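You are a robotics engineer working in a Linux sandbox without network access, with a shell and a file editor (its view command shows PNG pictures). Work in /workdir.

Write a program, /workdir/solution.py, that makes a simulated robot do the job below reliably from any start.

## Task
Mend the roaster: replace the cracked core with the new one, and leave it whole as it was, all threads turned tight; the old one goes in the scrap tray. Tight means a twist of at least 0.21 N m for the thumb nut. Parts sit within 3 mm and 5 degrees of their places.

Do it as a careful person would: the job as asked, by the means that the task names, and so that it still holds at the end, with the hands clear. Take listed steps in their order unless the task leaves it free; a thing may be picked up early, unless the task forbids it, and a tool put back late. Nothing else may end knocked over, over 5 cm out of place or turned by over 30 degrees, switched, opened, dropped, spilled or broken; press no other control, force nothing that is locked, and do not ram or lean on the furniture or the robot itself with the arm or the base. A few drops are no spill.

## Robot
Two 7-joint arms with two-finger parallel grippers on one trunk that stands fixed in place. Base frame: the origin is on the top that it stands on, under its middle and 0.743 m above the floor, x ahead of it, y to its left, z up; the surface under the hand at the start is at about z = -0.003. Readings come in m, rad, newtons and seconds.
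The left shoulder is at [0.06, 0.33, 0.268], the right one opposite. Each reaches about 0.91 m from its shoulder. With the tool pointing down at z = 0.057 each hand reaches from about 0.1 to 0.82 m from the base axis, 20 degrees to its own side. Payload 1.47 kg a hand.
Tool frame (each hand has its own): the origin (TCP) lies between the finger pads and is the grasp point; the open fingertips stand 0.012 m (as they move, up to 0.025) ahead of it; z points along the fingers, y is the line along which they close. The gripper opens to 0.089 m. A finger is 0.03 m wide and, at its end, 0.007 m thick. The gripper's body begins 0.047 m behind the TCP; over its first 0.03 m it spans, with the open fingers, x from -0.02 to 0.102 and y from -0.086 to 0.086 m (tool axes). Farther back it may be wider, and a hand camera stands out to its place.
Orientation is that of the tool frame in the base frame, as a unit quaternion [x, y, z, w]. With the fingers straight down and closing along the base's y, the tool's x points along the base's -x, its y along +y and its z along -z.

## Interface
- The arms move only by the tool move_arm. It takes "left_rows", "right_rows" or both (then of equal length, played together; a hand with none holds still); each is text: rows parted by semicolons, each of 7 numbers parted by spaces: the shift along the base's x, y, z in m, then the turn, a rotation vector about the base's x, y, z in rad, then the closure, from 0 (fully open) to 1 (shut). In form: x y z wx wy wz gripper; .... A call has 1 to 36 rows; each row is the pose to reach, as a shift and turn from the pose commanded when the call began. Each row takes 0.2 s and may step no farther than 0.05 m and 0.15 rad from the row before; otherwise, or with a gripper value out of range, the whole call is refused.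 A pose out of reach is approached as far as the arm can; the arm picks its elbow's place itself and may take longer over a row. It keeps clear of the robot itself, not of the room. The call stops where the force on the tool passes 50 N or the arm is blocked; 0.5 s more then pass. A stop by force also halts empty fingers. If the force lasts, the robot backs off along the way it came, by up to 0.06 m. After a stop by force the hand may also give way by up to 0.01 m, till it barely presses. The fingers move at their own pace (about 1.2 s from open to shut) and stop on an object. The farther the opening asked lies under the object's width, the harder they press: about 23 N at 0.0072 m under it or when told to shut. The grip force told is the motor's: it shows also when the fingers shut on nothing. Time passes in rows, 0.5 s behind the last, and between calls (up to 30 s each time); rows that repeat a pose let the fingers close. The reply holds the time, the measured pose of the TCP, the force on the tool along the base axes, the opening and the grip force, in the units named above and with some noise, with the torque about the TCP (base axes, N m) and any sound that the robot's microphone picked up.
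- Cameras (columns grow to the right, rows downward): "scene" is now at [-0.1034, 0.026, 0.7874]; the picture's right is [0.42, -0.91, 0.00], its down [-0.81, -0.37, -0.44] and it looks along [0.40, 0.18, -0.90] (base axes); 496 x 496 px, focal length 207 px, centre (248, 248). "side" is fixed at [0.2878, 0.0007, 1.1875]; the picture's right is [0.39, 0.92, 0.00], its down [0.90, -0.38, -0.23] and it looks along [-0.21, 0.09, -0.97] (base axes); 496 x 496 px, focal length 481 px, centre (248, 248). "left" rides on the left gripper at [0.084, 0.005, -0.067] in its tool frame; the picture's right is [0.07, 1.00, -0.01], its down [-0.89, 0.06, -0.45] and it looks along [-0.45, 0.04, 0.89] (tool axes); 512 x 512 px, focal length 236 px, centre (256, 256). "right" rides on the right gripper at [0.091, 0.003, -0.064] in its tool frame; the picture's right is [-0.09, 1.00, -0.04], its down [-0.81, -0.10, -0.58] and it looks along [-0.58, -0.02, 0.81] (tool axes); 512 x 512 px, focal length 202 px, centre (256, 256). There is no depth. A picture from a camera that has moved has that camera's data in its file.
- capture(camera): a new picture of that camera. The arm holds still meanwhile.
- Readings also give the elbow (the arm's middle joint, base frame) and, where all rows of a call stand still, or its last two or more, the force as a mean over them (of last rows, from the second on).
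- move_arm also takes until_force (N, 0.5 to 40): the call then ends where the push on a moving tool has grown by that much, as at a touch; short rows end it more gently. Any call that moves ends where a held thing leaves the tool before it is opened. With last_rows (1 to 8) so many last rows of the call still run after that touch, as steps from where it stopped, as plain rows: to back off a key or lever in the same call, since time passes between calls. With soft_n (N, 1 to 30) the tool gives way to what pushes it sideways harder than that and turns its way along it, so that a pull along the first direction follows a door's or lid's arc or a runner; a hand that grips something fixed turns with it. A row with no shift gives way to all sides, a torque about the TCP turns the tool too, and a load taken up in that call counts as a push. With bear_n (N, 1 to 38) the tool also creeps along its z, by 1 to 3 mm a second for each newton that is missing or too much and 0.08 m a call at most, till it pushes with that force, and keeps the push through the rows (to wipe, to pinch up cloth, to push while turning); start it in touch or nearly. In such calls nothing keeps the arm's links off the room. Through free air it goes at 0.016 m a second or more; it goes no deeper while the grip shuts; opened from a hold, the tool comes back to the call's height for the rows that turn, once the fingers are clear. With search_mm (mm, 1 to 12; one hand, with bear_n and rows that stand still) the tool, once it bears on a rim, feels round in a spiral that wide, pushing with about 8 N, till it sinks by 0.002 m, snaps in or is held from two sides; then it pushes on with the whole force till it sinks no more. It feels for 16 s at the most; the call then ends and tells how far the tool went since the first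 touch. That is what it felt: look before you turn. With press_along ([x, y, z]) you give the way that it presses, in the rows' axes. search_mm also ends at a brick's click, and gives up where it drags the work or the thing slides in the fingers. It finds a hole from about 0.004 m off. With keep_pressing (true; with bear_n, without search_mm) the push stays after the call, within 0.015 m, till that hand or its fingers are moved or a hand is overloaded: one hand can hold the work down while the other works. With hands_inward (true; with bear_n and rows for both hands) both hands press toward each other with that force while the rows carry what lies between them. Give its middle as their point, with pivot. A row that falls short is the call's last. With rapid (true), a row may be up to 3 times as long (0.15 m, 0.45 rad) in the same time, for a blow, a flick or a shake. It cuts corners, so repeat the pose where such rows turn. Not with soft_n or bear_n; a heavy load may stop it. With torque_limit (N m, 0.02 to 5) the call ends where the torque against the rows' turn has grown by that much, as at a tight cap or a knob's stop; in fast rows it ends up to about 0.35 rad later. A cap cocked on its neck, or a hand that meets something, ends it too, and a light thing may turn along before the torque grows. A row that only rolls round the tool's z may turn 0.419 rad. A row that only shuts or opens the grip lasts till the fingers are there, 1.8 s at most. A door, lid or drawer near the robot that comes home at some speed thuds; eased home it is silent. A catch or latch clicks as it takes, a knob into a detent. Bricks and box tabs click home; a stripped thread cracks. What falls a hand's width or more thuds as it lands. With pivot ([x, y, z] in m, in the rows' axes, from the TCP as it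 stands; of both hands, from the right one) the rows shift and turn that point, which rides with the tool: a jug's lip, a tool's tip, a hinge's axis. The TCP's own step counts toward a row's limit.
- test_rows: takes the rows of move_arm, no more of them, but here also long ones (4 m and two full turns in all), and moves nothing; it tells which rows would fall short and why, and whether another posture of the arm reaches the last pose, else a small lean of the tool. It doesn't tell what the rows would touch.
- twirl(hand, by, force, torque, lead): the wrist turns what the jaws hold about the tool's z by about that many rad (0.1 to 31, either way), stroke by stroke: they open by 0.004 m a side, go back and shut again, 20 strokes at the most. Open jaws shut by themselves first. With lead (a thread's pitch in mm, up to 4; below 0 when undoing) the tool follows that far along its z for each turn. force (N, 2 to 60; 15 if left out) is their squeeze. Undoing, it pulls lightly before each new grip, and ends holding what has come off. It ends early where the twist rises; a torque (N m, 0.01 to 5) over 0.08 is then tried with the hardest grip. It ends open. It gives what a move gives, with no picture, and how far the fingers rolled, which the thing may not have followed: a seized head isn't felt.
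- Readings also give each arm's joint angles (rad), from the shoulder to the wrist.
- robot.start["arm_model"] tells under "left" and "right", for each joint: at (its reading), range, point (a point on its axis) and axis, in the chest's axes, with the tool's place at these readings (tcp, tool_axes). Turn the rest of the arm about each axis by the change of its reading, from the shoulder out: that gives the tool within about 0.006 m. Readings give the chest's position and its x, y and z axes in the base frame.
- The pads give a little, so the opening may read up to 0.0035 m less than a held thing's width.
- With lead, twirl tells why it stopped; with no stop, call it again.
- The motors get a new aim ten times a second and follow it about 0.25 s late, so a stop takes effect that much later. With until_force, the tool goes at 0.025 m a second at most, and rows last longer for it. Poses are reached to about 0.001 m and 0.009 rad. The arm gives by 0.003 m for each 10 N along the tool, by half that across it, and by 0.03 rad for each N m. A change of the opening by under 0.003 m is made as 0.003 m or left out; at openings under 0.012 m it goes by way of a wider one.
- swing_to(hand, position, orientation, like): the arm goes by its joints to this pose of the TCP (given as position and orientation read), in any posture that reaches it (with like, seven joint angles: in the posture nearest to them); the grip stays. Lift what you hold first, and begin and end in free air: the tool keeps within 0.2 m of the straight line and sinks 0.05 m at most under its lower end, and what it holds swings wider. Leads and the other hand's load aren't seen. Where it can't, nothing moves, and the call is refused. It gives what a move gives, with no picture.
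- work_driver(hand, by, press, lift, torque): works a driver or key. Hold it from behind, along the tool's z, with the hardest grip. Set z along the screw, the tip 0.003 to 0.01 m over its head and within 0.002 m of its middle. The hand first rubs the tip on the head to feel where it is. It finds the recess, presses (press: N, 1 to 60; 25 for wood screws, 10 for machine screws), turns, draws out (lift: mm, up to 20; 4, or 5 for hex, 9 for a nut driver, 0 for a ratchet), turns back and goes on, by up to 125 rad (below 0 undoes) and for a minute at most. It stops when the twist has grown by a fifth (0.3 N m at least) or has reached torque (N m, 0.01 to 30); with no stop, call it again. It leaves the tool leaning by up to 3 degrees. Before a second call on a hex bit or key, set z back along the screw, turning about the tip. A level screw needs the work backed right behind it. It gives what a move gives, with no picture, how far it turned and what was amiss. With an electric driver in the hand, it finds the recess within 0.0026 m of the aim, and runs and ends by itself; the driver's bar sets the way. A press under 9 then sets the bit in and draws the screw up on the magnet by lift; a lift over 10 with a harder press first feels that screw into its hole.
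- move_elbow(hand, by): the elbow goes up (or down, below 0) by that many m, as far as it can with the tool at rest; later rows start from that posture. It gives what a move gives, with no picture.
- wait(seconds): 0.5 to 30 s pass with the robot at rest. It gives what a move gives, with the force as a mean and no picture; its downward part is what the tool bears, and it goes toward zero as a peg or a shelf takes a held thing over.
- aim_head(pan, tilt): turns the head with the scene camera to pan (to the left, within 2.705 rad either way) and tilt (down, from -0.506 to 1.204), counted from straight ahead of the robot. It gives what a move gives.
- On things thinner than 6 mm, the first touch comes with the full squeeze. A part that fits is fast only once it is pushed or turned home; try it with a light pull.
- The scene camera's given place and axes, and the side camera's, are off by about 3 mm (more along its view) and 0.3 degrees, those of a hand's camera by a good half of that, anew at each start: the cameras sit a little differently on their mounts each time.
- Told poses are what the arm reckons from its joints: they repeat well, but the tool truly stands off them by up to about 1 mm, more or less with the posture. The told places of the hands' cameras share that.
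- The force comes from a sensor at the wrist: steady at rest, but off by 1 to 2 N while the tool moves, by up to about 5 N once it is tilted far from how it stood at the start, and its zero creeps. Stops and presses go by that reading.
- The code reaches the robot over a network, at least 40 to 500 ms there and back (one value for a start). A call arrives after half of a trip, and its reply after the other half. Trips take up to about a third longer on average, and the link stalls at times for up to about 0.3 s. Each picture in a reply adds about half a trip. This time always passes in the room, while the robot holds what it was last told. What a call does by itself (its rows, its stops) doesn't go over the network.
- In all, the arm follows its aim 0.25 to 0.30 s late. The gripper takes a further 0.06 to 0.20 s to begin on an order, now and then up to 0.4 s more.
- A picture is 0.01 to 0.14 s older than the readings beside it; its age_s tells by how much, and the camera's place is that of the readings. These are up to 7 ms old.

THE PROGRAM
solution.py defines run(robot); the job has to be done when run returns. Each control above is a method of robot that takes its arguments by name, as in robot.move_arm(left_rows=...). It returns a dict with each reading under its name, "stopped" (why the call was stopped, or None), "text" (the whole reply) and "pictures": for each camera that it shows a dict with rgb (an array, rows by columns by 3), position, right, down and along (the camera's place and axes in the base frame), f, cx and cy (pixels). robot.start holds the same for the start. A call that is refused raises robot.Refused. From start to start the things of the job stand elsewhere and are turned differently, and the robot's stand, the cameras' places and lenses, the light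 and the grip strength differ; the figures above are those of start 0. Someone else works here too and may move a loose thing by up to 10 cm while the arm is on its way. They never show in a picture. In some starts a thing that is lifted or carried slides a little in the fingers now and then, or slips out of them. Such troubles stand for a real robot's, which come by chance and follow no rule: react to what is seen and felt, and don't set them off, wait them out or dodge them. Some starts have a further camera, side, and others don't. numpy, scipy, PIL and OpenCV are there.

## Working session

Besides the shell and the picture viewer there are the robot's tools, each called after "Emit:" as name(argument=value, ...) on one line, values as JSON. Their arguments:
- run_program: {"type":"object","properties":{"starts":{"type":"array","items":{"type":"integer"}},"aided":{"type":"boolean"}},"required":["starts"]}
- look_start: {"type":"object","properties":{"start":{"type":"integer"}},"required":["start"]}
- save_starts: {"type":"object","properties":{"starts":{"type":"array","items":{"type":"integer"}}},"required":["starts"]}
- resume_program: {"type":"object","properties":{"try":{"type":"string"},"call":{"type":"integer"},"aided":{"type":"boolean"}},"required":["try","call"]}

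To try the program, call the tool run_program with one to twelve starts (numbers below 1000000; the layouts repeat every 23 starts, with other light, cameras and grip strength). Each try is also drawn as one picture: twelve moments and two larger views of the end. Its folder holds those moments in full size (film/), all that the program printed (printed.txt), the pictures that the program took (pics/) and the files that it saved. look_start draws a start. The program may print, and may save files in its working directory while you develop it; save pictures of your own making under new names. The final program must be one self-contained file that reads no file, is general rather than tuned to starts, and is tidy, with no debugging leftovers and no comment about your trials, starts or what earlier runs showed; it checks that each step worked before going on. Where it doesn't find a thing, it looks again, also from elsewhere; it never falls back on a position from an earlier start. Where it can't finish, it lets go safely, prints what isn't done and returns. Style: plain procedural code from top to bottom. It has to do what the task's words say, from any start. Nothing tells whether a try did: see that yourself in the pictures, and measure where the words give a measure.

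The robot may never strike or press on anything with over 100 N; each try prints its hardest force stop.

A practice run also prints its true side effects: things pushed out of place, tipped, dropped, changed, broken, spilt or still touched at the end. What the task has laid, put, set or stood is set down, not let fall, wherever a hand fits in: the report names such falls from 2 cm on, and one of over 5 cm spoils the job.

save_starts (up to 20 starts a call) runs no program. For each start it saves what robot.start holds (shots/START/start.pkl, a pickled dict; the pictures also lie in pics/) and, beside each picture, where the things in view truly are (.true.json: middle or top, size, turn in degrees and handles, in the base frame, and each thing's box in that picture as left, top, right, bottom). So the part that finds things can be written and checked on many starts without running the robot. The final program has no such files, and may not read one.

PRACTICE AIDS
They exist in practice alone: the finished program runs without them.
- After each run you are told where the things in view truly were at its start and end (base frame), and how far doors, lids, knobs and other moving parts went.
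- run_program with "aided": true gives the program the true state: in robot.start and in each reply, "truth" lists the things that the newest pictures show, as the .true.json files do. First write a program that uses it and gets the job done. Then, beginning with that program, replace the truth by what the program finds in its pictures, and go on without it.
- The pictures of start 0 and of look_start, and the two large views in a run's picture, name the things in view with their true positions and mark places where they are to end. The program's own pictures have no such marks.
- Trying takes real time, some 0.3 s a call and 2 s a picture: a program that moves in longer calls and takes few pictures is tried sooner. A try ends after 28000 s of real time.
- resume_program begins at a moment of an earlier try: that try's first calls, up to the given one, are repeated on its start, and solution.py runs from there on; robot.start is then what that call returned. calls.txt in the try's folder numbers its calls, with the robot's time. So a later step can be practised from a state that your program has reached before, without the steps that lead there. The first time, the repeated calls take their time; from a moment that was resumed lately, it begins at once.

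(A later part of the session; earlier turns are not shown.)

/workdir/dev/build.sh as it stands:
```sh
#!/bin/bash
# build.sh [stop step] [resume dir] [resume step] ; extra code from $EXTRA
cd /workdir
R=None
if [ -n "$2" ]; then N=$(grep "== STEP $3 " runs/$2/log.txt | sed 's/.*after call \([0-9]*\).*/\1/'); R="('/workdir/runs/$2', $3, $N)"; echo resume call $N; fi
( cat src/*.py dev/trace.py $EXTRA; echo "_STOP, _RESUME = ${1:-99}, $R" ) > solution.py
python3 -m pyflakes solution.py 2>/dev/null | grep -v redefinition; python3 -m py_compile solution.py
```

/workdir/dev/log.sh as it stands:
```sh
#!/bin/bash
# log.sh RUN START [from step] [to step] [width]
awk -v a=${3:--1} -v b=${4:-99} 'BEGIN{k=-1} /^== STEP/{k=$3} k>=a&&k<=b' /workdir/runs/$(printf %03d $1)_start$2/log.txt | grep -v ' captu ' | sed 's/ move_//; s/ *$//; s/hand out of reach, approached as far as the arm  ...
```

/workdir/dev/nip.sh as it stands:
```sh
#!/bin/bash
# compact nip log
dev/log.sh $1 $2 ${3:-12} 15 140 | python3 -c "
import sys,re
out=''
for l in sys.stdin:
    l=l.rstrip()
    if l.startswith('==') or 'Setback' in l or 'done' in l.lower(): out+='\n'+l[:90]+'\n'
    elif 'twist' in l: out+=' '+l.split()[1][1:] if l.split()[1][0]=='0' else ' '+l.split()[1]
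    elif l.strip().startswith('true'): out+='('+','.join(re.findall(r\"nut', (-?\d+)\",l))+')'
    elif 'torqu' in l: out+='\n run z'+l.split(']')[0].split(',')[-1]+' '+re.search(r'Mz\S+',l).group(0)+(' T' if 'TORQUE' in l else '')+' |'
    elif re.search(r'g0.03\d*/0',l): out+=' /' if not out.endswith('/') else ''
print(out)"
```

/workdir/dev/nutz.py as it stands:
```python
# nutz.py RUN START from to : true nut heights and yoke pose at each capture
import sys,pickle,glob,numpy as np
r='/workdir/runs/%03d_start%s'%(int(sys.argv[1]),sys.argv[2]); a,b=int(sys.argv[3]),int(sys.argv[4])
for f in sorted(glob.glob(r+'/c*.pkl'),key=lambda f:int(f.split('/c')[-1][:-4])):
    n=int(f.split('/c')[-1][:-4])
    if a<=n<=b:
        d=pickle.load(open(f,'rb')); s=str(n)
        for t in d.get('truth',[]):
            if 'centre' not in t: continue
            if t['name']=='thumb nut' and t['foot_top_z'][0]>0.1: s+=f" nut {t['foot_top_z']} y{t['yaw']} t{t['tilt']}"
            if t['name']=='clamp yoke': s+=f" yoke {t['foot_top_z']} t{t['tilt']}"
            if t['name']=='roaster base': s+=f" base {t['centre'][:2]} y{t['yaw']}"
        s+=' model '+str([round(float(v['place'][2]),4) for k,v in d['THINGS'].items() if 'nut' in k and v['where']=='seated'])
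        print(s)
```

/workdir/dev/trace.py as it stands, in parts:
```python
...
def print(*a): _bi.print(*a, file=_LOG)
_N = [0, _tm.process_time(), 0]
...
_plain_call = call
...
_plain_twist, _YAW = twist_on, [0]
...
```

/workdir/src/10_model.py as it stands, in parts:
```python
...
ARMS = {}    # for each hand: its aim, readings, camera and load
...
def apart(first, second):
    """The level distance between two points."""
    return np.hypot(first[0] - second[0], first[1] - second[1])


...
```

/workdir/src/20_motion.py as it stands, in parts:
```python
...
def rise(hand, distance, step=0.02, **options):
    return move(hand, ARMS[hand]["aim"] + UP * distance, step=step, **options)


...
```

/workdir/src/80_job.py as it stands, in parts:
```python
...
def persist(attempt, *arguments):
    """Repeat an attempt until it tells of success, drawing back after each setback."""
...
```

```bash
cd /workdir && grep "  true" runs/024_start3/log.txt | sed 's/.*nut.,\(.*\), 0)\]/\1/' | awk '{k=$2 $3; if (k!=p) print; p=k}' | head; cat src/60_handling.py
```

```text
 -29.0, [0.175, 0.191]
 -81.0, [0.174, 0.19]
 -150.0, [0.173, 0.19]
 128.0, [0.173, 0.189]


# ---------------------------------------------------------------- handling

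FACET = np.pi / 6
# The ways to take a part, best first: the hand's lean and, on a thread, its stroke.
NUT_STYLES = [(0.0, 10 * FACET), (0.0, 8 * FACET), (0.0, 6 * FACET), (0.0, 4 * FACET),
              (0.22, 4 * FACET), (0.42, 4 * FACET), (0.48, 2 * FACET)]
PLAIN_STYLES = [(0.0, 0.0), (0.25, 0.0), (0.45, 0.0)]
# Where a part is tried round its seat, in units of its play.
FEELING_ROUND = [(0, 0), (1, 0), (-1, 0), (0.5, 0.9), (-0.5, -0.9), (-0.5, 0.9), (0.5, -0.9),
                 (2, 0), (-2, 0)]


def has_fallen_over(name):
    return THINGS[name]["where"] == "loose" and is_round([name]) and tilt_of(name) > 0.6


def nominal_hold(name, lean, end):
    """A part's pose in the tool's frame when it is taken with a lean, from one end."""
    kind, tool = kind_of(name), pointing_down(end, lean)
    if has_fallen_over(name):
        above, width, depth = STATE["scale"] * np.array(fallen_kind_of(name)["rescue"])
        return UP * (tip_reach(width) - depth) - UP * above @ tool, tool.T
    aside, above = STATE["scale"] * np.array(kind["grip"])
    tips = np.array([0.02 * lean, 0.0, tip_reach(STATE["scale"] * kind["width"])])
    spot = UP * (above + (0.015 - tips[0]) * np.sin(lean)) - aside * heading(end)
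    return tips - spot @ tool, tool.T


def jaws_for(name):
    """How wide a part is where it is taken, and how wide the fingers come."""
    kind = fallen_kind_of(name)
    if THINGS[name]["where"] in ARMS:
        width = ARMS[THINGS[name]["where"]]["width"]
    else:
        width = STATE["scale"] * (kind["rescue"][1] if has_fallen_over(name) else kind["width"])
    return width, kind["opening"] if width < kind["opening"] else FULL_GAP


def hold_of(name):
    return THINGS[name]["place"], THINGS[name]["axes"]


def hold_on_edge(name, lean):
    """A hold that stands a slanting part on its lowest point, with the hand at a lean."""
    (place, axes), tool = hold_of(name), pointing_down(0.0, lean)
    hull = place + STATE["scale"] * hull_of(name) @ axes.T
    return hull[(hull @ tool[2]).argmin()], tool.T


def hand_pose(hold, place, axes):
    """The tool's pose that has a held part at a place."""
    tool = axes @ hold[1].T
    return place - tool @ hold[0], tool


def parking_spots(name, hands):
    """Some bare places for a part within reach of the hands, each with its drawback."""
    berth = kind_of(name)["berth"]
    room = np.minimum(depth_in(STATE["bare"]) + 0.015, STATE["clutter"])
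    room = np.minimum(room, block_distances(grid_at(-0.4), obstacles(("table", name))).min(2))
    score = np.minimum(room - berth, 0.0) * 4 + np.minimum(room - berth, 0.03)
    score -= 0.1 * np.abs(apart(GRID.T, pose_of("base")[0]).T - 0.15 - berth)
    for hand in ARMS:
        reach = apart(GRID.T, ARMS[hand]["shoulder"]).T
        score -= np.maximum(0.18 - reach, 0) + (hand in hands) * np.maximum(np.abs(reach - 0.43) - 0.18, 0)
    score[room < 0.75 * berth] = -np.inf
    spots = []
    while len(spots) < 6 and score.max() > -np.inf:
        cell = np.unravel_index(score.argmax(), score.shape)
        spots.append((at_height(GRID[cell], STATE["table"]), -0.3 * score[cell]))
        score[apart(GRID.T, GRID[cell]).T < 0.07] = -np.inf
    return spots


def choices_at(hand, name, where):
    """The poses open to a part at a place, with their drawbacks; and what the fingers may touch."""
    turns = about(np.outer(YAWS, UP))
    if where == "seated":
        spots, skip = [(seat_of(name), 0.0)], parts_that_are("seated")
        if name == "yoke":
            turns = [pose_of(name if name in skip else "base")[1]]
        elif "core" in name:
            clear_of_rods = np.add.outer([0, np.pi], [-0.8, -0.5, -0.25, 0.25, 0.5, 0.8])
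            turns = about(np.outer(clear_of_rods, UP)) @ pose_of("base")[1]
    elif where == "loose":
        spots, skip = [(pose_of(name)[0], 0.0)], ["table", name]
        if apart(middle_of(name), pose_of("base")[0]) < 0.09:
            skip += [other for other in parts_that_are("seated") if "rod" not in other]
        if not is_round([name]) or tilt_of(name) > 0.1:
            turns = [pose_of(name)[1]]
    elif where == "tray":
        spots, skip = [(STATE["tray"], 0.0)], ["table", "tray"]
    else:
        spots = parking_spots(name, [hand] if where == "aside" else list(ARMS))
        turns, skip = turns[::2], ["table", name]
    return [(spot, axes, cost) for spot, cost in spots for axes in turns
            if 0.12 < apart(spot, ARMS[hand]["shoulder"]) < 0.8], skip


def plan_at(hand, name, hold, where, stroke=0.0):
    """A plan to take a part where it is, or to put it: seated, in the tray, aside or midway."""
    (choices, skip), rise = choices_at(hand, name, where), 0.09
    if where == "seated":
        rise = max(0.06, on_part("base", UP * 0.205)[2] - seat_of(name)[2])
    turns = about(np.outer(np.linspace(0, stroke, 5 if stroke and where == "seated" else 1), UP))
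    ways = [[hand_pose(hold, spot + UP * rise, axes)]
            + [hand_pose(hold, spot, turn @ axes) for turn in turns] for spot, axes, _ in choices]
    costs = np.array([choice[2] for choice in choices])
    plan = ways and best_plan(hand, ways, hand_balls(hand, jaws_for(name)[1]), skip, costs)
    if not plan:
        return None
    spot, axes, _ = choices[plan["index"]]
    return {**plan, "hold": hold, "spot": spot, "axes": axes, "rise": rise, "stroke": stroke,
            "where": where}


def plans_at(name, where, way=1):
    """For the best style that serves at a place, the plans of each hand, best first."""
    styles = NUT_STYLES if "nut" in name and where == "seated" else PLAIN_STYLES
    if has_fallen_over(name):
        styles = [(max(tilt_of(name) - slant, 0.0), 0.0) for slant in (1.1, 0.85, 0.6, 0.3, 0.0)]
    for lean, stroke in styles:
        plans = [plan_at(hand, name, nominal_hold(name, lean, end), where, way * stroke)
                 for hand in ARMS for end in ([0.0] if is_round([name]) else [0.0, np.pi])]
        if any(plans):
            return sorted(filter(None, plans), key=lambda plan: -plan["score"])
    raise Setback(f"no hand can get at the {name}")


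def choose_grip(name, goal):
    """A plan to take a part so that it can go to its goal, or else midway between the arms."""
    here = THINGS[name]["where"]
    if tilt_of(name) > 0.1:
        return plans_at(name, here)[0], "midway"
    if goal == "seated":
        for ending in plans_at(name, goal, -1):
            plan = plan_at(ending["hand"], name, ending["hold"], here, -ending["stroke"])
            if plan:
                return plan, goal
        return plans_at(name, here)[0], "midway"
    plans = plans_at(name, here)
    for plan in plans:
        if plan_at(plan["hand"], name, plan["hold"], goal):
            return plan, goal
    return plans[0], "midway"


def reach_for(name, plan):
    """Put the open fingers round a part; False where it has turned out to be elsewhere."""
    hand, kind, views = plan["hand"], kind_of(name), []
    ARMS[hand]["width"], opening = jaws_for(name)
    if abs(ARMS[hand]["gap"] - opening) > 0.003:
        move(hand, gap=opening)
    if not travel(plan):
        raise Setback(f"the {hand} arm finds no clear route to the {name}")
    over = STATE["scale"] * (kind["solids"][-1][-1] - kind["grip"][1]) + 0.014
    over += 0.025 * has_fallen_over(name)
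    for _ in range(2):
        views.append(look(hand))
        if not recheck_part(name, views):
            return False
        place, axes = pose_of(name)
        if is_round([name]):
            axes = about(np.cross(plan["axes"][:, 2], axes[:, 2])) @ plan["axes"]
            set_pose(name, place, axes)
        if np.linalg.norm(turn_between(plan["axes"], axes)) > 0.2:
            return False
        move(hand, *hand_pose(plan["hold"], place + UP * over, axes))
    depth = hand_pose(plan["hold"], place, axes)[0][2]
    if lower(hand, ARMS[hand]["position"][2] - depth, 0.004):
        if ARMS[hand]["position"][2] > depth + 0.004:
            raise Setback(f"the fingers met something above the {name}")
        rise(hand, 0.001)
    return True


def close_on(name, hand):
    arm = ARMS[hand]
    arm["idle force"], arm["idle moment"] = arm["force"], arm["moment"]
    move(hand, gap=0.0)
    if not grips(hand):
        raise Setback(f"the fingers did not close on the {name}")


def pick(name, goal):
    """Take a part up, if it is still where it was seen, and note where the hand can bring it."""
    plan, errand = choose_grip(name, goal)
    hand = plan["hand"]
    if not reach_for(name, plan):
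        return
    close_on(name, hand)
    gently = kind_of(name)["entry"] + 0.004 if plan["where"] == "seated" else 0.006
    if plan["where"] == "seated" and plan["stroke"]:
        unscrew(name, plan)
    set_pose(name, *pose_of(name), hand)
    THINGS[name]["place"][1] = 0.0
    ARMS[hand].update(errand=errand, stroke=-plan["stroke"], hold=plan["hold"])
    start = ARMS[hand]["aim"]
    if rise(hand, gently, 0.003, until_force=9.0)["stopped"]:
        move(hand, start, step=0.003, until_force=12.0)
        let_go(name, plan["where"])
        raise Setback(f"the {name} is caught")
    rise(hand, plan["rise"] - gently)


def let_go(name, where):
    hand, opening = THINGS[name]["where"], jaws_for(name)[1]
    set_pose(name, *pose_of(name), where)
    move(hand, gap=opening)
    rise(hand, 0.065)


def set_down(name, plan):
    """Stand a held part on the table or in the tray; True where it is then seen there."""
    hand, spot = plan["hand"], plan["spot"]
    view = look(hand)
    if not recheck_neighbours(spot, view):
        return False
    if plan["where"] == "tray":
        if not spot_tray(view):
            seek("scrap tray", lambda views: any(map(spot_tray, views)), nearness(spot))
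            return False
        if apart(STATE["tray"], spot) > 0.02:
            return False
    known = recheck_hold(name, view)
    hold = plan["hold"] if "on edge" in plan else hold_of(name)
    if np.linalg.norm(turn_between(hold[1], plan["hold"][1])) > 0.1:
        return False
    position, tool = hand_pose(hold, spot, plan["axes"])
    move(hand, at_height(position, ARMS[hand]["aim"][2]), tool)
    touched = (lower(hand, ARMS[hand]["position"][2] - position[2] - 0.005, 0.005)
               or lower(hand, 0.012 if known else 0.04))
    if not touched or ARMS[hand]["position"][2] > position[2] + 0.02:
        STATE["bare"] &= apart(GRID.T, spot).T > 0.04
        raise Setback(f"the {name} did not come down where it should")
    set_pose(name, at_height(pose_of(name)[0], spot[2]), plan["axes"])
    let_go(name, "loose")
    return recheck_part(name, [look(hand)])


def insert(name, plan, proud):
    """Line a held part up with its seat and lower it in, feeling round where it rests on a rim."""
    hand, kind = plan["hand"], kind_of(name)
    views, entry = [], STATE["scale"] * kind["entry"]

    def line_up(offset=0.0):
        place = at_height(seat_of(name) + offset, pose_of(name)[0][2])
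        axes = plan["axes"] if is_round([name]) else pose_of("base")[1]
        move(hand, *hand_pose(hold_of(name), place, axes))

    def check_hold():
        views.append(look(hand))
        if not (recheck_hold(name, views[-1]) and holds_well(name)):
            raise Setback(f"the {name} has slid in the fingers")

    for next_height in (entry + 0.022, entry + 0.004):
        check_hold()
        if not recheck_roaster(views):
            withdraw(hand)
            return False
        support = [PARTS[name][2]]
        fit(support, views, level_spread(support, 0.0007, 0.01), least=0.6)
        line_up()
        if lower(hand, height_of(name) - next_height, 0.005):
            raise Setback(f"the {name} met something above its seat")
    for x, y in FEELING_ROUND:
        line_up(plan["axes"] @ [x, y, 0] * kind["play"])
        touched = lower(hand, height_of(name) + 0.004)
        if touched and height_of(name) >= proud:
            check_hold()
        if touched and height_of(name) < proud:
            return True
        rise(hand, 0.003)
    raise Setback(f"the {name} does not go into its seat")


def holds_well(name):
    """Whether a part still sits in the fingers much as it was taken."""
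    (place, axes), taken = hold_of(name), ARMS[THINGS[name]["where"]]["hold"]
    if "nut" in name and abs(place[0] - taken[0][0]) > 0.0015:
        return False
    return np.linalg.norm(turn_between(axes, taken[1])) < 0.1


def sits_right(name, views, proud=0.0):
    """Whether pictures show a part in its seat, or so much above it."""
    rest = [other for other in parts_that_are("seated") if other != name]
    fit(rest, views, level_spread(rest, 0.001, 0.01, 0.001))
    if fit([name], views, level_spread([name], 0.0015, 0.01, 0.002)) < 0.55:
        lose(name)
        return False
    miss = pose_of(name)[0] - seat_of(name)
    return np.linalg.norm(miss - UP * np.clip(miss[2], 0.0, proud)) < 0.003


def refit(name, plan):
    """Put a held part in its seat, and see that it is there."""
    hand = plan["hand"]
    if not insert(name, plan, THREAD_START + 0.0015 if plan["stroke"] else 0.002):
        return False
    place, axes = pose_of(name)
    set_pose(name, place, about(UP * bearing(axes[:, 0])))
    if plan["stroke"]:
        run_down(name, plan)
        set_pose(name, *pose_of(name), hand)
    let_go(name, "seated")
    if not sits_right(name, [look(hand)], 0.002 if plan["stroke"] else 0.0):
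        raise Setback(f"the {name} does not sit right")
    return True


def deliver(name, goal):
    """Take a held part where its hand can bring it; True where it is then at its goal."""
    hand = THINGS[name]["where"]
    arm = ARMS[hand]
    plan = (plan_at(hand, name, hold_of(name), arm["errand"], arm["stroke"])
            or plan_at(hand, name, hold_of(name), "midway"))
    for lean in (0.55, 0.3, 0.0):
        if plan is None:
            plan = plan_at(hand, name, hold_on_edge(name, lean), "midway")
            plan = plan and {**plan, "on edge": True}
    if plan is None:
        raise Setback(f"there is no place to put the {name}")
    if not travel(plan):
        raise Setback(f"the {hand} arm finds no clear route with the {name}")
    done = refit(name, plan) if plan["where"] == "seated" else set_down(name, plan)
    return done and goal in (plan["where"], "aside")


def withdraw(hand):
    """Bring a hand up clear of everything, open unless it carries a part."""
    arm = ARMS[hand]
    for _ in range(8):
        for name in parts_that_are(hand):
            if not grips(hand):
                lose(name)
        try:
            if not parts_that_are(hand) and arm["closure"] > 0.9:
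                move(hand, gap=arm["gap"] + 0.014)
            centres, radii = arm_balls(hand)
            if (block_distances(centres[0], obstacles(["walls"])).min(1) - radii)[BODY:].min() > 0.015:
                return
            rise(hand, 0.03, 0.005, until_force=9.0)
        except Setback as setback:
            print(f"While drawing back, {setback}.")
```

```bash
cd /workdir && dev/nip.sh 25 3 4 | sed 's/(44,/(/g; s/,44)/)/g'; grep "  true" runs/025_start3/log.txt | sed 's/.*nut.,\(.*\), 0)\]/\1/' | awk '{k=$2 $3; if (k!=p) print; p=k}' | head; python3 dev/nutz.py 25 3 200 330 | cut -c1-120 | awk '{k=$7 $8; if (k!=p) print; p=k}'
```

```text
== STEP 4 first nut seated after call 203 t 0 scale 1.0320 table -0.0030
 /
 run z0.2055 Mz0.03 | /
 run z0.2055 Mz0.02 | /
 run z0.2049 Mz0.03 | /
 run z0.2037 Mz0.03 | /
 run z0.2032 Mz0.03 | /
 run z0.2023 Mz0.03 | /
== STEP 5 first nut tight after call 255 t 479.8 scale 1.0320 table -0.0030
 /
 run z0.2026 Mz0.0 | /
 run z0.2017 Mz0.01 | /
 run z0.2002 Mz-0.07 T | / .11(2) .15(-1) .16(-4) .23(-7) .24(-10) .28(-12) .22(-12) .19(-12) .15(-12) .11(-12) .06(-12) .26(-12) .32(-14) .30(-17) .31(-19) .44(-19) .35(-19) /
== STEP 6 new core seated after call 317 t 557.9 scale 1.0320 table -0.0030

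 2.0, [0.173, 0.189]
209 base [0.187, -0.129] y-65.0 yoke [-0.003, 0.008] t0 model []
```

```bash
cd /workdir && python3 dev/nutz.py 25 3 200 330 | sed 's/base.*t0 nut/nut/' | cut -c1-80; echo; python3 dev/nutz.py 24 3 360 860 | sed 's/base.*yoke//' | cut -c1-130
```

```text
209 base [0.187, -0.129] y-65.0 yoke [-0.003, 0.008] t0 model []
211 base [0.187, -0.129] y-65.0 yoke [-0.003, 0.008] t0 model []
218 nut [0.234, 0.25] y43.0 t0 model []
221 nut [0.206, 0.222] y43.0 t0 model []
230 nut [0.179, 0.195] y102.0 t0 model [0.1789]
235 nut [0.178, 0.194] y160.0 t0 model [0.1779]
240 nut [0.177, 0.194] y-141.0 t0 model [0.177]
245 nut [0.176, 0.193] y-82.0 t0 model [0.1761]
250 nut [0.176, 0.192] y-22.0 t0 model [0.1754]
255 nut [0.175, 0.191] y37.0 t0 model [0.1745]
260 nut [0.175, 0.191] y37.0 t0 model [0.1743]
262 nut [0.175, 0.191] y37.0 t0 model [0.1755]
269 nut [0.174, 0.19] y98.0 t0 model [0.1747]
274 nut [0.173, 0.189] y158.0 t0 model [0.1737]
279 nut [0.173, 0.189] y4.0 t0 model [0.1732]
317 nut [0.173, 0.189] y-19.0 t0 model [0.1734]

370  [0.162, 0.173] t0 model []
372  [0.162, 0.173] t0 model []
380  [0.162, 0.173] t0 nut [0.233, 0.25] y-28.0 t0 model []
383  [0.162, 0.173] t0 nut [0.207, 0.223] y-28.0 t0 model []
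392  [0.162, 0.173] t0 nut [0.179, 0.195] y32.0 t0 model [0.1794]
397  [0.162, 0.173] t0 nut [0.178, 0.194] y92.0 t0 model [0.1783]
402  [0.162, 0.173] t0 nut [0.177, 0.194] y151.0 t0 model [0.1777]
407  [0.162, 0.173] t0 nut [0.176, 0.193] y-148.0 t0 model [0.1768]
412  [0.162, 0.173] t0 nut [0.176, 0.192] y-88.0 t0 model [0.176]
417  [0.162, 0.173] t0 nut [0.175, 0.191] y-29.0 t0 model [0.1751]
421  [0.162, 0.173] t0 nut [0.175, 0.191] y-29.0 t0 model [0.1749]
423  [0.162, 0.173] t0 nut [0.175, 0.191] y-29.0 t0 model [0.1749]
431  [0.162, 0.173] t0 nut [0.234, 0.25] y-28.0 t0 nut [0.175, 0.191] y-29.0 t0 model [0.1749]
434  [0.162, 0.173] t0 nut [0.207, 0.223] y-28.0 t0 nut [0.175, 0.191] y-29.0 t0 model [0.1756]
443  [0.162, 0.173] t0 nut [0.179, 0.195] y33.0 t0 nut [0.175, 0.191] y-29.0 t0 model [0.1757, 0.1786]
449  [0.162, 0.173] t0 nut [0.178, 0.194] y93.0 t0 nut [0.175, 0.191] y-29.0 t0 model [0.1757, 0.1787]
454  [0.162, 0.173] t0 nut [0.177, 0.194] y152.0 t0 nut [0.175, 0.191] y-29.0 t0 model [0.1757, 0.1776]
459  [0.162, 0.173] t0 nut [0.176, 0.193] y-148.0 t0 nut [0.175, 0.191] y-29.0 t0 model [0.1757, 0.1769]
464  [0.162, 0.173] t0 nut [0.176, 0.192] y-87.0 t0 nut [0.175, 0.191] y-29.0 t0 model [0.1757, 0.1757]
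469  [0.162, 0.173] t0 nut [0.175, 0.191] y-27.0 t0 nut [0.175, 0.191] y-29.0 t0 model [0.1757, 0.1749]
471  [0.162, 0.173] t0 nut [0.175, 0.191] y-27.0 t0 nut [0.175, 0.191] y-29.0 t0 model [0.1758, 0.175]
473  [0.162, 0.173] t0 nut [0.175, 0.191] y-27.0 t0 nut [0.175, 0.191] y-29.0 t0 model [0.1755, 0.1747]
480  [0.162, 0.173] t0 nut [0.174, 0.19] y33.0 t0 nut [0.175, 0.191] y-29.0 t0 model [0.1756, 0.174]
485  [0.162, 0.173] t0 nut [0.173, 0.189] y93.0 t0 nut [0.175, 0.191] y-29.0 t0 model [0.1756, 0.1736]
501  [0.162, 0.173] t0 nut [0.173, 0.189] y75.0 t0 nut [0.175, 0.191] y-29.0 t0 model [0.1756, 0.1735]
506  [0.161, 0.175] t1 nut [0.172, 0.189] y165.0 t0 nut [0.175, 0.191] y-29.0 t0 model [0.1756, 0.1725]
556  [0.161, 0.175] t1 nut [0.172, 0.189] y125.0 t0 nut [0.175, 0.191] y-29.0 t0 model [0.1756, 0.1726]
558  [0.161, 0.175] t1 nut [0.172, 0.189] y125.0 t0 nut [0.175, 0.191] y-29.0 t0 model [0.1756, 0.1727]
560  [0.161, 0.175] t1 nut [0.172, 0.189] y125.0 t0 nut [0.175, 0.191] y-29.0 t0 model [0.1754, 0.1726]
567  [0.161, 0.174] t1 nut [0.172, 0.189] y125.0 t0 nut [0.174, 0.19] y31.0 t0 model [0.1745, 0.1724]
572  [0.161, 0.174] t0 nut [0.172, 0.189] y125.0 t0 nut [0.174, 0.19] y-80.0 t0 model [0.1743, 0.1724]
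588  [0.161, 0.174] t0 nut [0.172, 0.189] y125.0 t0 nut [0.174, 0.19] y-95.0 t0 model [0.1744, 0.1724]
593  [0.161, 0.174] t0 nut [0.172, 0.189] y125.0 t0 nut [0.173, 0.19] y-148.0 t0 model [0.1739, 0.1724]
643  [0.161, 0.173] t0 nut [0.172, 0.189] y125.0 t0 nut [0.173, 0.19] y158.0 t0 model [0.1741, 0.1724]
648  [0.161, 0.173] t0 nut [0.172, 0.189] y125.0 t0 nut [0.173, 0.19] y151.0 t0 model [0.1738, 0.1724]
698  [0.161, 0.173] t0 nut [0.172, 0.189] y125.0 t0 nut [0.173, 0.189] y100.0 t0 model [0.1737, 0.1724]
703  [0.161, 0.173] t0 nut [0.172, 0.189] y125.0 t0 nut [0.173, 0.189] y96.0 t0 model [0.1737, 0.1724]
753  [0.161, 0.173] t0 nut [0.172, 0.189] y125.0 t0 nut [0.173, 0.189] y40.0 t0 model [0.1738, 0.1724]
758  [0.161, 0.173] t0 nut [0.172, 0.189] y125.0 t0 nut [0.173, 0.189] y39.0 t0 model [0.1738, 0.1724]
808  [0.161, 0.173] t0 nut [0.172, 0.189] y126.0 t0 nut [0.173, 0.189] y-18.0 t0 model [0.1734, 0.1724]
810  [0.161, 0.173] t0 nut [0.172, 0.189] y126.0 t0 nut [0.173, 0.189] y-18.0 t0 model [0.1734, 0.1727]
812  [0.161, 0.173] t0 nut [0.172, 0.189] y126.0 t0 nut [0.173, 0.189] y-18.0 t0 model [0.1739, 0.1732]
854  [0.161, 0.173] t0 nut [0.172, 0.189] y126.0 t0 nut [0.173, 0.189] y-18.0 t0 model [0.174, 0.1731]
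856  [0.161, 0.173] t0 nut [0.172, 0.189] y126.0 t0 nut [0.173, 0.189] y-18.0 t0 model [0.1736, 0.1731]
858  [0.161, 0.173] t0 nut [0.172, 0.189] y126.0 t0 nut [0.173, 0.189] y-18.0 t0 model [0.1736, 0.1731]
```

```bash
cd /workdir && cat src/20_motion.py | sed -n 1,140p
```

```text
# ------------------------------------------------------------------ motion

class Setback(Exception):
    """A step did not work out."""


def take_in(reply):
    """Keep the readings of a reply."""
    for hand, arm in ARMS.items():
        if hand + "_position" in reply:
            arm.update(position=np.array(reply[hand + "_position"]),
                       tool=Rotation.from_quat(reply[hand + "_orientation"]).as_matrix(),
                       joints=np.array(reply[hand + "_joint angles"]),
                       gap=reply[hand + "_finger_gap"], squeeze=reply[hand + "_grip_force"],
                       force=np.array(reply.get(hand + "_mean force", reply[hand + "_wrist_force"])),
                       moment=np.array(reply[hand + "_moment"]))
    return reply


def call(control, **arguments):
    try:
        return take_in(getattr(STATE["robot"], control)(**arguments))
    except STATE["robot"].Refused as refusal:
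        raise Setback(f"{control} was refused: {refusal}") from None


def grips(hand):
    """Whether the opening and the squeeze are those of a hold on what the hand went for."""
    arm = ARMS[hand]
    return arm["squeeze"] > 8 and abs(arm["gap"] - arm["width"]) < 0.006


def checked(hand, reply):
    """A reply, provided that it tells of no stop but one asked for and of no lost load."""
    if reply["stopped"] and "asked" not in reply["stopped"]:
        raise Setback(f"the {hand} arm was {reply['stopped']}")
    for name in parts_that_are(hand):
        if not grips(hand):
            raise Setback(f"the {name} has left the {hand} hand")
    return reply


def note_aim(hand, position, tool):
    """Keep the pose that rows start from: the one last asked for, unless the arm did not get there."""
    arm = ARMS[hand]
    there = (np.linalg.norm(position - arm["position"]) < 0.004
             and np.linalg.norm(turn_between(tool, arm["tool"])) < 0.025)
    arm["aim"], arm["aimed tool"] = (position, tool) if there else (arm["position"], arm["tool"])


def closure_for(gap):
    return float(np.clip(1 - gap / FULL_GAP, 0, 1))


def play(hand, rows, **options):
    """Run rows of shift, turn and closure with one hand."""
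    arm, last = ARMS[hand], np.array(rows[-1])
    text = "; ".join(" ".join(f"{value:.5f}" for value in row) for row in rows)
    reply = call("move_arm", **{hand + "_rows": text}, **options)
    arm["closure"], shift = last[6], last[:3]
    if not reply["stopped"]:
        note_aim(hand, arm["aim"] + shift, about(last[3:6]) @ arm["aimed tool"])
    elif "row's line" in reply["stopped"]:
        done = (arm["position"] - arm["aim"]) @ shift / (shift @ shift + 1e-12)
        note_aim(hand, arm["aim"] + done * shift, arm["aimed tool"])
    else:
        note_aim(hand, arm["position"], arm["tool"])
    return checked(hand, reply)


def move(hand, position=None, tool=None, gap=None, step=0.04, rest=0, **options):
    """Go straight to a pose; rest is the number of still rows at the end."""
    arm = ARMS[hand]
    shift = np.zeros(3) if position is None else position - arm["aim"]
    turn = np.zeros(3) if tool is None else turn_between(arm["aimed tool"], tool)
    closure = arm["closure"] if gap is None else closure_for(gap)
    count = max(np.linalg.norm(shift) / step, np.linalg.norm(turn) / 0.14)
    count = int(np.clip(np.ceil(count), 1, 36 - rest))
    shares = np.r_[np.arange(1, count + 1) / count, np.ones(rest)]
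    return play(hand, [[*(shift * s), *(turn * s), closure] for s in shares], **options)


def rise(hand, distance, step=0.02, **options):
    return move(hand, ARMS[hand]["aim"] + UP * distance, step=step, **options)


def lower(hand, distance, step=0.0015):
    """Go down by a distance at most; True where something is felt, twice over, on the way."""
    bottom = ARMS[hand]["position"][2] - distance
    for _ in range(3):
        height = ARMS[hand]["aim"][2]
        if not rise(hand, bottom - height, step, until_force=3.0)["stopped"]:
            return False
        if ARMS[hand]["position"][2] > height - 0.001:
            break
    return True


def seed_postures(hand, positions, tools):
    """For each pose, a random posture that nearly reaches it."""
    pool = random_postures(hand, 6000)
    axes, origins = chain(hand, pool)
    have, want = origins[:, 8] - ARMS[hand]["shoulder"], positions - ARMS[hand]["shoulder"]
    misfit = cdist(np.c_[np.hypot(*want.T[:2]), want[:, 2]], np.c_[np.hypot(*have.T[:2]), have[:, 2]])
    nearest = np.argpartition(misfit, 60, axis=1)
    pick = nearest[np.arange(len(want)), STATE["dice"].integers(60, size=len(want))]
    swivel = bearing(want.T) - bearing(have[pick].T)
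    roll = bearing(tools[:, :, 0].T) - bearing(axes[pick, 8, :, 0].T) - swivel
    seeds = pool[pick]
    seeds[:, 0] = wrapped(seeds[:, 0] - SIDE[hand] * swivel)
    seeds[:, 6] = wrapped(seeds[:, 6] + SIDE[hand] * roll)
    return seeds


def follow(hand, joints, positions, tools):
    """The postures that rows pass through, from each start along its list of poses."""
    sweep, worst = [], 0.0
    for k in range(positions.shape[1]):
        before = max(k - 1, 0)
        shift = positions[:, k] - positions[:, before]
        turn = turn_between(tools[:, before], tools[:, k])
        count = int(max(np.abs(shift).max() / 0.045, np.abs(turn).max() / 0.35)) + 1
        for share in np.arange(1, count + 1) / count:
            joints, miss = solve_joints(hand, joints, positions[:, before] + share * shift,
                                        about(share * turn) @ tools[:, before], 3 if k else 7)
            sweep.append(joints)
            worst = np.maximum(worst, miss)
    return np.stack(sweep, 1), worst < 0.002


def joint_distance(first, second):
    return np.linalg.norm(np.subtract(second, first) * JOINT_WEIGHTS, axis=-1)


def best_plan(hand, ways, outfit, skip=(), costs=0.0, ample=0.025, tries=400):
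    """The best of several ways (lists of poses), with a posture that keeps it clear.

    Gives None where none is clear.
```

```bash
cd /workdir && cat > dev/x_bare.py <<'E'
_tn, _TOT, _LAST = turn_nut, [0.0, None], [None]
def _peek(name, hand):
    r = _plain_call('capture', camera=hand); _N[0] += 1
    t = min([x for x in r['truth'] if x['name'] == 'thumb nut' and 'centre' in x], key=lambda x: apart(x['centre'], ARMS[hand]['position']))
    return t
def turn_nut(name, plan, angle, press=0.0, **o):
    hand = plan['hand']
    if angle > 0: return _tn(name, plan, angle, press, **o)
    if _TOT[1] is None:
        if MODE[0] == 1: rise(hand, ARMS[hand]['position'][2] - ARMS[hand]['aim'][2] + 0.001, rest=2)
        t = _peek(name, hand); _TOT[:] = 0.0, t['yaw']; print('  XX start', t['foot_top_z'], ARMS[hand]['force'])
    press *= [1, -1.0, 3][MODE[0]]
    n = int(abs(angle) / 0.45) + 1 if (_TOT[0] > 2050 and _LAST[0] != [0.173, 0.189] or _TOT[0] < 250) else 1
    total = 0.0
    for i in range(n):
        turned, stop = _tn(name, plan, angle / n, press / n, **o); total += turned
        t = _peek(name, hand); d = -np.degrees(turned); d += (_TOT[1] - t['yaw'] - d + 180) % 360 - 180; _TOT[:] = _TOT[0] + d, t['yaw']
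        print('  XX', int(_TOT[0]), t['foot_top_z'], round(_plain_twist(name, hand), 2), ARMS[hand]['force'][2]); _LAST[0] = t['foot_top_z']
        if stop: break
    return total, stop
MODE = [0]
def do_step(k):
    for m in (0, 1, 2):
        MODE[0] = m; _TOT[:] = 0.0, None; print('  XX mode', m)
        for goal in ('seated', 'tight', 'aside')[:3 - (m == 2)]: persist(advance, 'second nut', goal)
    raise SystemExit
E
EXTRA=dev/x_bare.py dev/build.sh 6 019_start3 4
```

```text
resume call 203
```

Emit:
resume_program(try="019_start3", call=203, aided=true)

```text
start 3: the program ran to its end; ended at 1266 s after 641 calls; force stops 0; side effects: none; picture: runs/026_start3/film.png
truly, at the start (base frame, m): roaster base middle [0.187, -0.129, 0.091], turned -65.0 degrees; new core middle [0.052, 0.123, 0.061], turned -75.0 degrees; roaster jacket middle [0.193, -0.127, 0.111], turned -65.0 degrees; clamp yoke middle [0.193, -0.127, 0.167], turned -65.0 degrees; roaster lid middle [0.193, -0.127, 0.205], turned -65.0 degrees; thumb nut middle [0.16, -0.059, 0.181], turned -65.0 degrees; thumb nut middle [0.225, -0.194, 0.181], turned -65.0 degrees; scrap tray top [0.157, -0.508, 0.001], turned -80.0 degrees; leaflet middle [0.451, -0.252, 0.122], turned -97.0 degrees; scrap tray middle [0.157, -0.508, 0.011], turned -80.0 degrees
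truly, at the end (base frame, m): roaster base middle [0.187, -0.129, 0.091], turned -64.0 degrees; new core middle [0.052, 0.123, 0.061], turned -75.0 degrees; roaster jacket middle [0.193, -0.126, 0.111], turned -64.0 degrees; clamp yoke middle [0.185, 0.065, 0.003], turned -135.0 degrees; roaster lid middle [0.296, 0.179, 0.016], turned -105.0 degrees; thumb nut middle [0.16, -0.059, 0.181], turned 80.0 degrees; thumb nut middle [0.295, 0.046, 0.005], turned 133.0 degrees; cracked core middle [0.193, -0.126, 0.091], turned -64.0 degrees; scrap tray top [0.157, -0.508, 0.001], turned -80.0 degrees; scrap tray middle [0.157, -0.508, 0.011], turned -80.0 degrees; leaflet middle [0.451, -0.252, 0.122], turned -97.0 degrees
```

```bash
cd /workdir && grep "XX\|Setback\|CRASH" runs/026_start3/log.txt | sed 's/  XX //; s/0\.1//g; s/, /,/' | tr '\n' ';' | sed 's/mode/\nmode/g'
```

```text
mode 0;start [8,96] [ 0.2 -0.2  0.6];24 [8,96] 0.01 0.4;49 [8,96] 0.04 0.9;74 [8,96] 0.04 1.6;99 [8,96] 0.03 1.4;124 [79,96] 0.04 2.2;150 [79,96] 0.03 2.1;175 [79,96] 0.04 2.0;200 [79,96] 0.03 0.8;225 [79,95] -0.0 0.6;250 [79,95] 0.04 0.6;275 [79,95] 0.03 0.8;300 [79,95] 0.02 -0.2;600 [78,94] 0.02 0.3;901 [77,94] 0.03 ;1201 [76,93] 0.02 1.1;1501 [76,92] 0.03 0.8;1801 [75,91] 0.01 0.9;2102 [74,9] -0.02 0.2;2126 [74,9] 0.03 0.5;2152 [74,9] 0.04 0.9;2177 [74,9] 0.04 1.7;2202 [74,9] 0.04 1.6;2227 [74,9] -0.01 2.9;2252 [74,9] 0.03 2.0;2277 [73,9] 0.04 2.1;2301 [73,9] 0.03 0.6;2327 [73,9] 0.03 1.3;2351 [73,89] 0.03 1.1;2376 [73,89] 0.02 ;2401 [73,89] 0.02 0.2;2558 [73,89] -0.07 ;2561 [73,89]  0.3;2564 [73,89] 3 0.2;2567 [73,89] 5 0.3;2569 [73,89] 0.2 0.2;2572 [73,89] 0.22 0.3;2575 [73,89] 0.23 0.3;2577 [73,89] 0.28 0.4;2580 [73,89] 0.3 0.5;2583 [73,89] 0.29 0.4;2583 [73,89] 0.31 ;2583 [73,89] 0.25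 0.2;2583 [73,89] 0.2 -2.1;2583 [73,89] 0.21 -2.8;2583 [73,89] 8 -2.9;2583 [73,89] 3 -2.9;2583 [73,89] 5 -3.3;2583 [73,89] 0.24 -2.8;2583 [73,89] 0.38 -3.1;2583 [73,89] 0.41 -4.5;
mode 1;Setback: the left arm was stopped in row 5 (left hand): the held thing left the tool; the commanded pose is now the measured one.;start [8,96] [ 1.02 -0.8  -2.05];25 [8,96] -0.02 -2.6;51 [8,96] 0.04 -1.9;76 [8,96] 0.02 -1.7;101 [8,96] 0.04 -1.8;125 [79,96] 0.02 -3.7;151 [79,96] 0.04 -4.2;175 [79,96] 0.03 -4.3;201 [79,96] 0.02 -4.6;226 [79,96] 0.03 -4.6;251 [79,95] 0.02 -4.5;276 [79,95] 0.02 -4.5;300 [79,95] 0.01 -6.0;601 [78,94] -0.01 0.3;901 [77,94] 0.04 1.3;1201 [76,93] -0.0 0.2;1501 [76,92] 0.05 0.3;1801 [75,91] 0.04 0.3;1804 [75,91] 0.01 0.3;1807 [75,91] 0.01 0.3;1810 [75,91] 0.01 0.5;1812 [75,91] 0.01 0.3;1815 [75,91] 0.0 0.3;1818 [75,91] 0.01 0.5;2118 [74,9] 0.03 0.9;2143 [74,9] 0.02 0.5;2168 [74,9] 0.03 2.2;2193 [74,9] 0.02 1.8;2218 [74,9] 0.03 1.6;2243 [74,9] 0.03 1.5;2268 [73,9] 0.03 1.3;2293 [73,9] 0.02 1.5;2318 [73,9] 0.02 1.4;2343 [73,9] 0.02 1.6;2368 [73,89] 0.01 1.0;2393 [73,89] 0.01 0.3;2418 [73,89] 0.02 0.4;2556 [73,89] -0.06 0.2;2559 [73,89] 0.08 0.2;2562 [73,89] 1 0.4;2564 [73,89] 6 0.3;2567 [73,89] 5 0.3;2568 [73,89] 8 0.2;2570 [73,89] 0.2 0.2;2572 [73,89] 0.22 ;2575 [73,89] 0.25 0.3;2577 [73,89] 0.28 0.2;2579 [73,89] 0.3 0.3;2582 [73,89] 0.31 0.5;2583 [73,89] 0.37 0.2;2583 [73,89] 0.38 -2.0;
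mode 2;start [8,96] [ 0.9 -  0.7];23 [8,96] 0.02 0.3;49 [8,96] 0.03 1.8;74 [8,96] 0.02 1.5;100 [8,96] 0.02 1.6;125 [79,96] 0.02 1.2;150 [79,96] 0.03 3.1;175 [79,96] 0.03 3.0;200 [79,96] 0.02 3.1;225 [79,95] 0.03 2.4;250 [79,95] 0.02 2.7;275 [79,95] 0.03 2.6;300 [79,95] 0.01 2.3;600 [78,94] 0.04 3.5;900 [77,94] 0.02 0.3;1200 [76,93] 0.02 0.5;1500 [76,92] -0.01 0.3;1800 [75,91] 0.02 0.3;1803 [75,91] 0.02 0.4;1805 [75,91] 0.03 0.4;1808 [75,91] 0.02 0.4;1811 [75,91] 0.03 0.2;1814 [75,91] 0.04 0.4;1817 [75,91] 0.01 0.5;2118 [74,9] 0.02 0.2;2143 [74,9] 0.01 0.5;2168 [74,9] 0.02 0.4;2193 [74,9] 0.04 1.9;2218 [74,9] 0.02 2.2;2243 [74,9] 0.04 1.5;2268 [73,9] 0.04 1.5;2293 [73,9] 0.04 1.4;2318 [73,9] 0.03 1.4;2343 [73,9] 0.03 1.1;2368 [73,89] 0.03 1.0;2393 [73,89] 0.03 0.3;2418 [73,89] 0.02 0.4;2574 [73,89] - 0.4;2577 [73,89] 0.31 ;2580 [73,89] 0.29 0.5;2582 [73,89] 0.37 0.5;2582 [73,89] 0.35 0.5;
```

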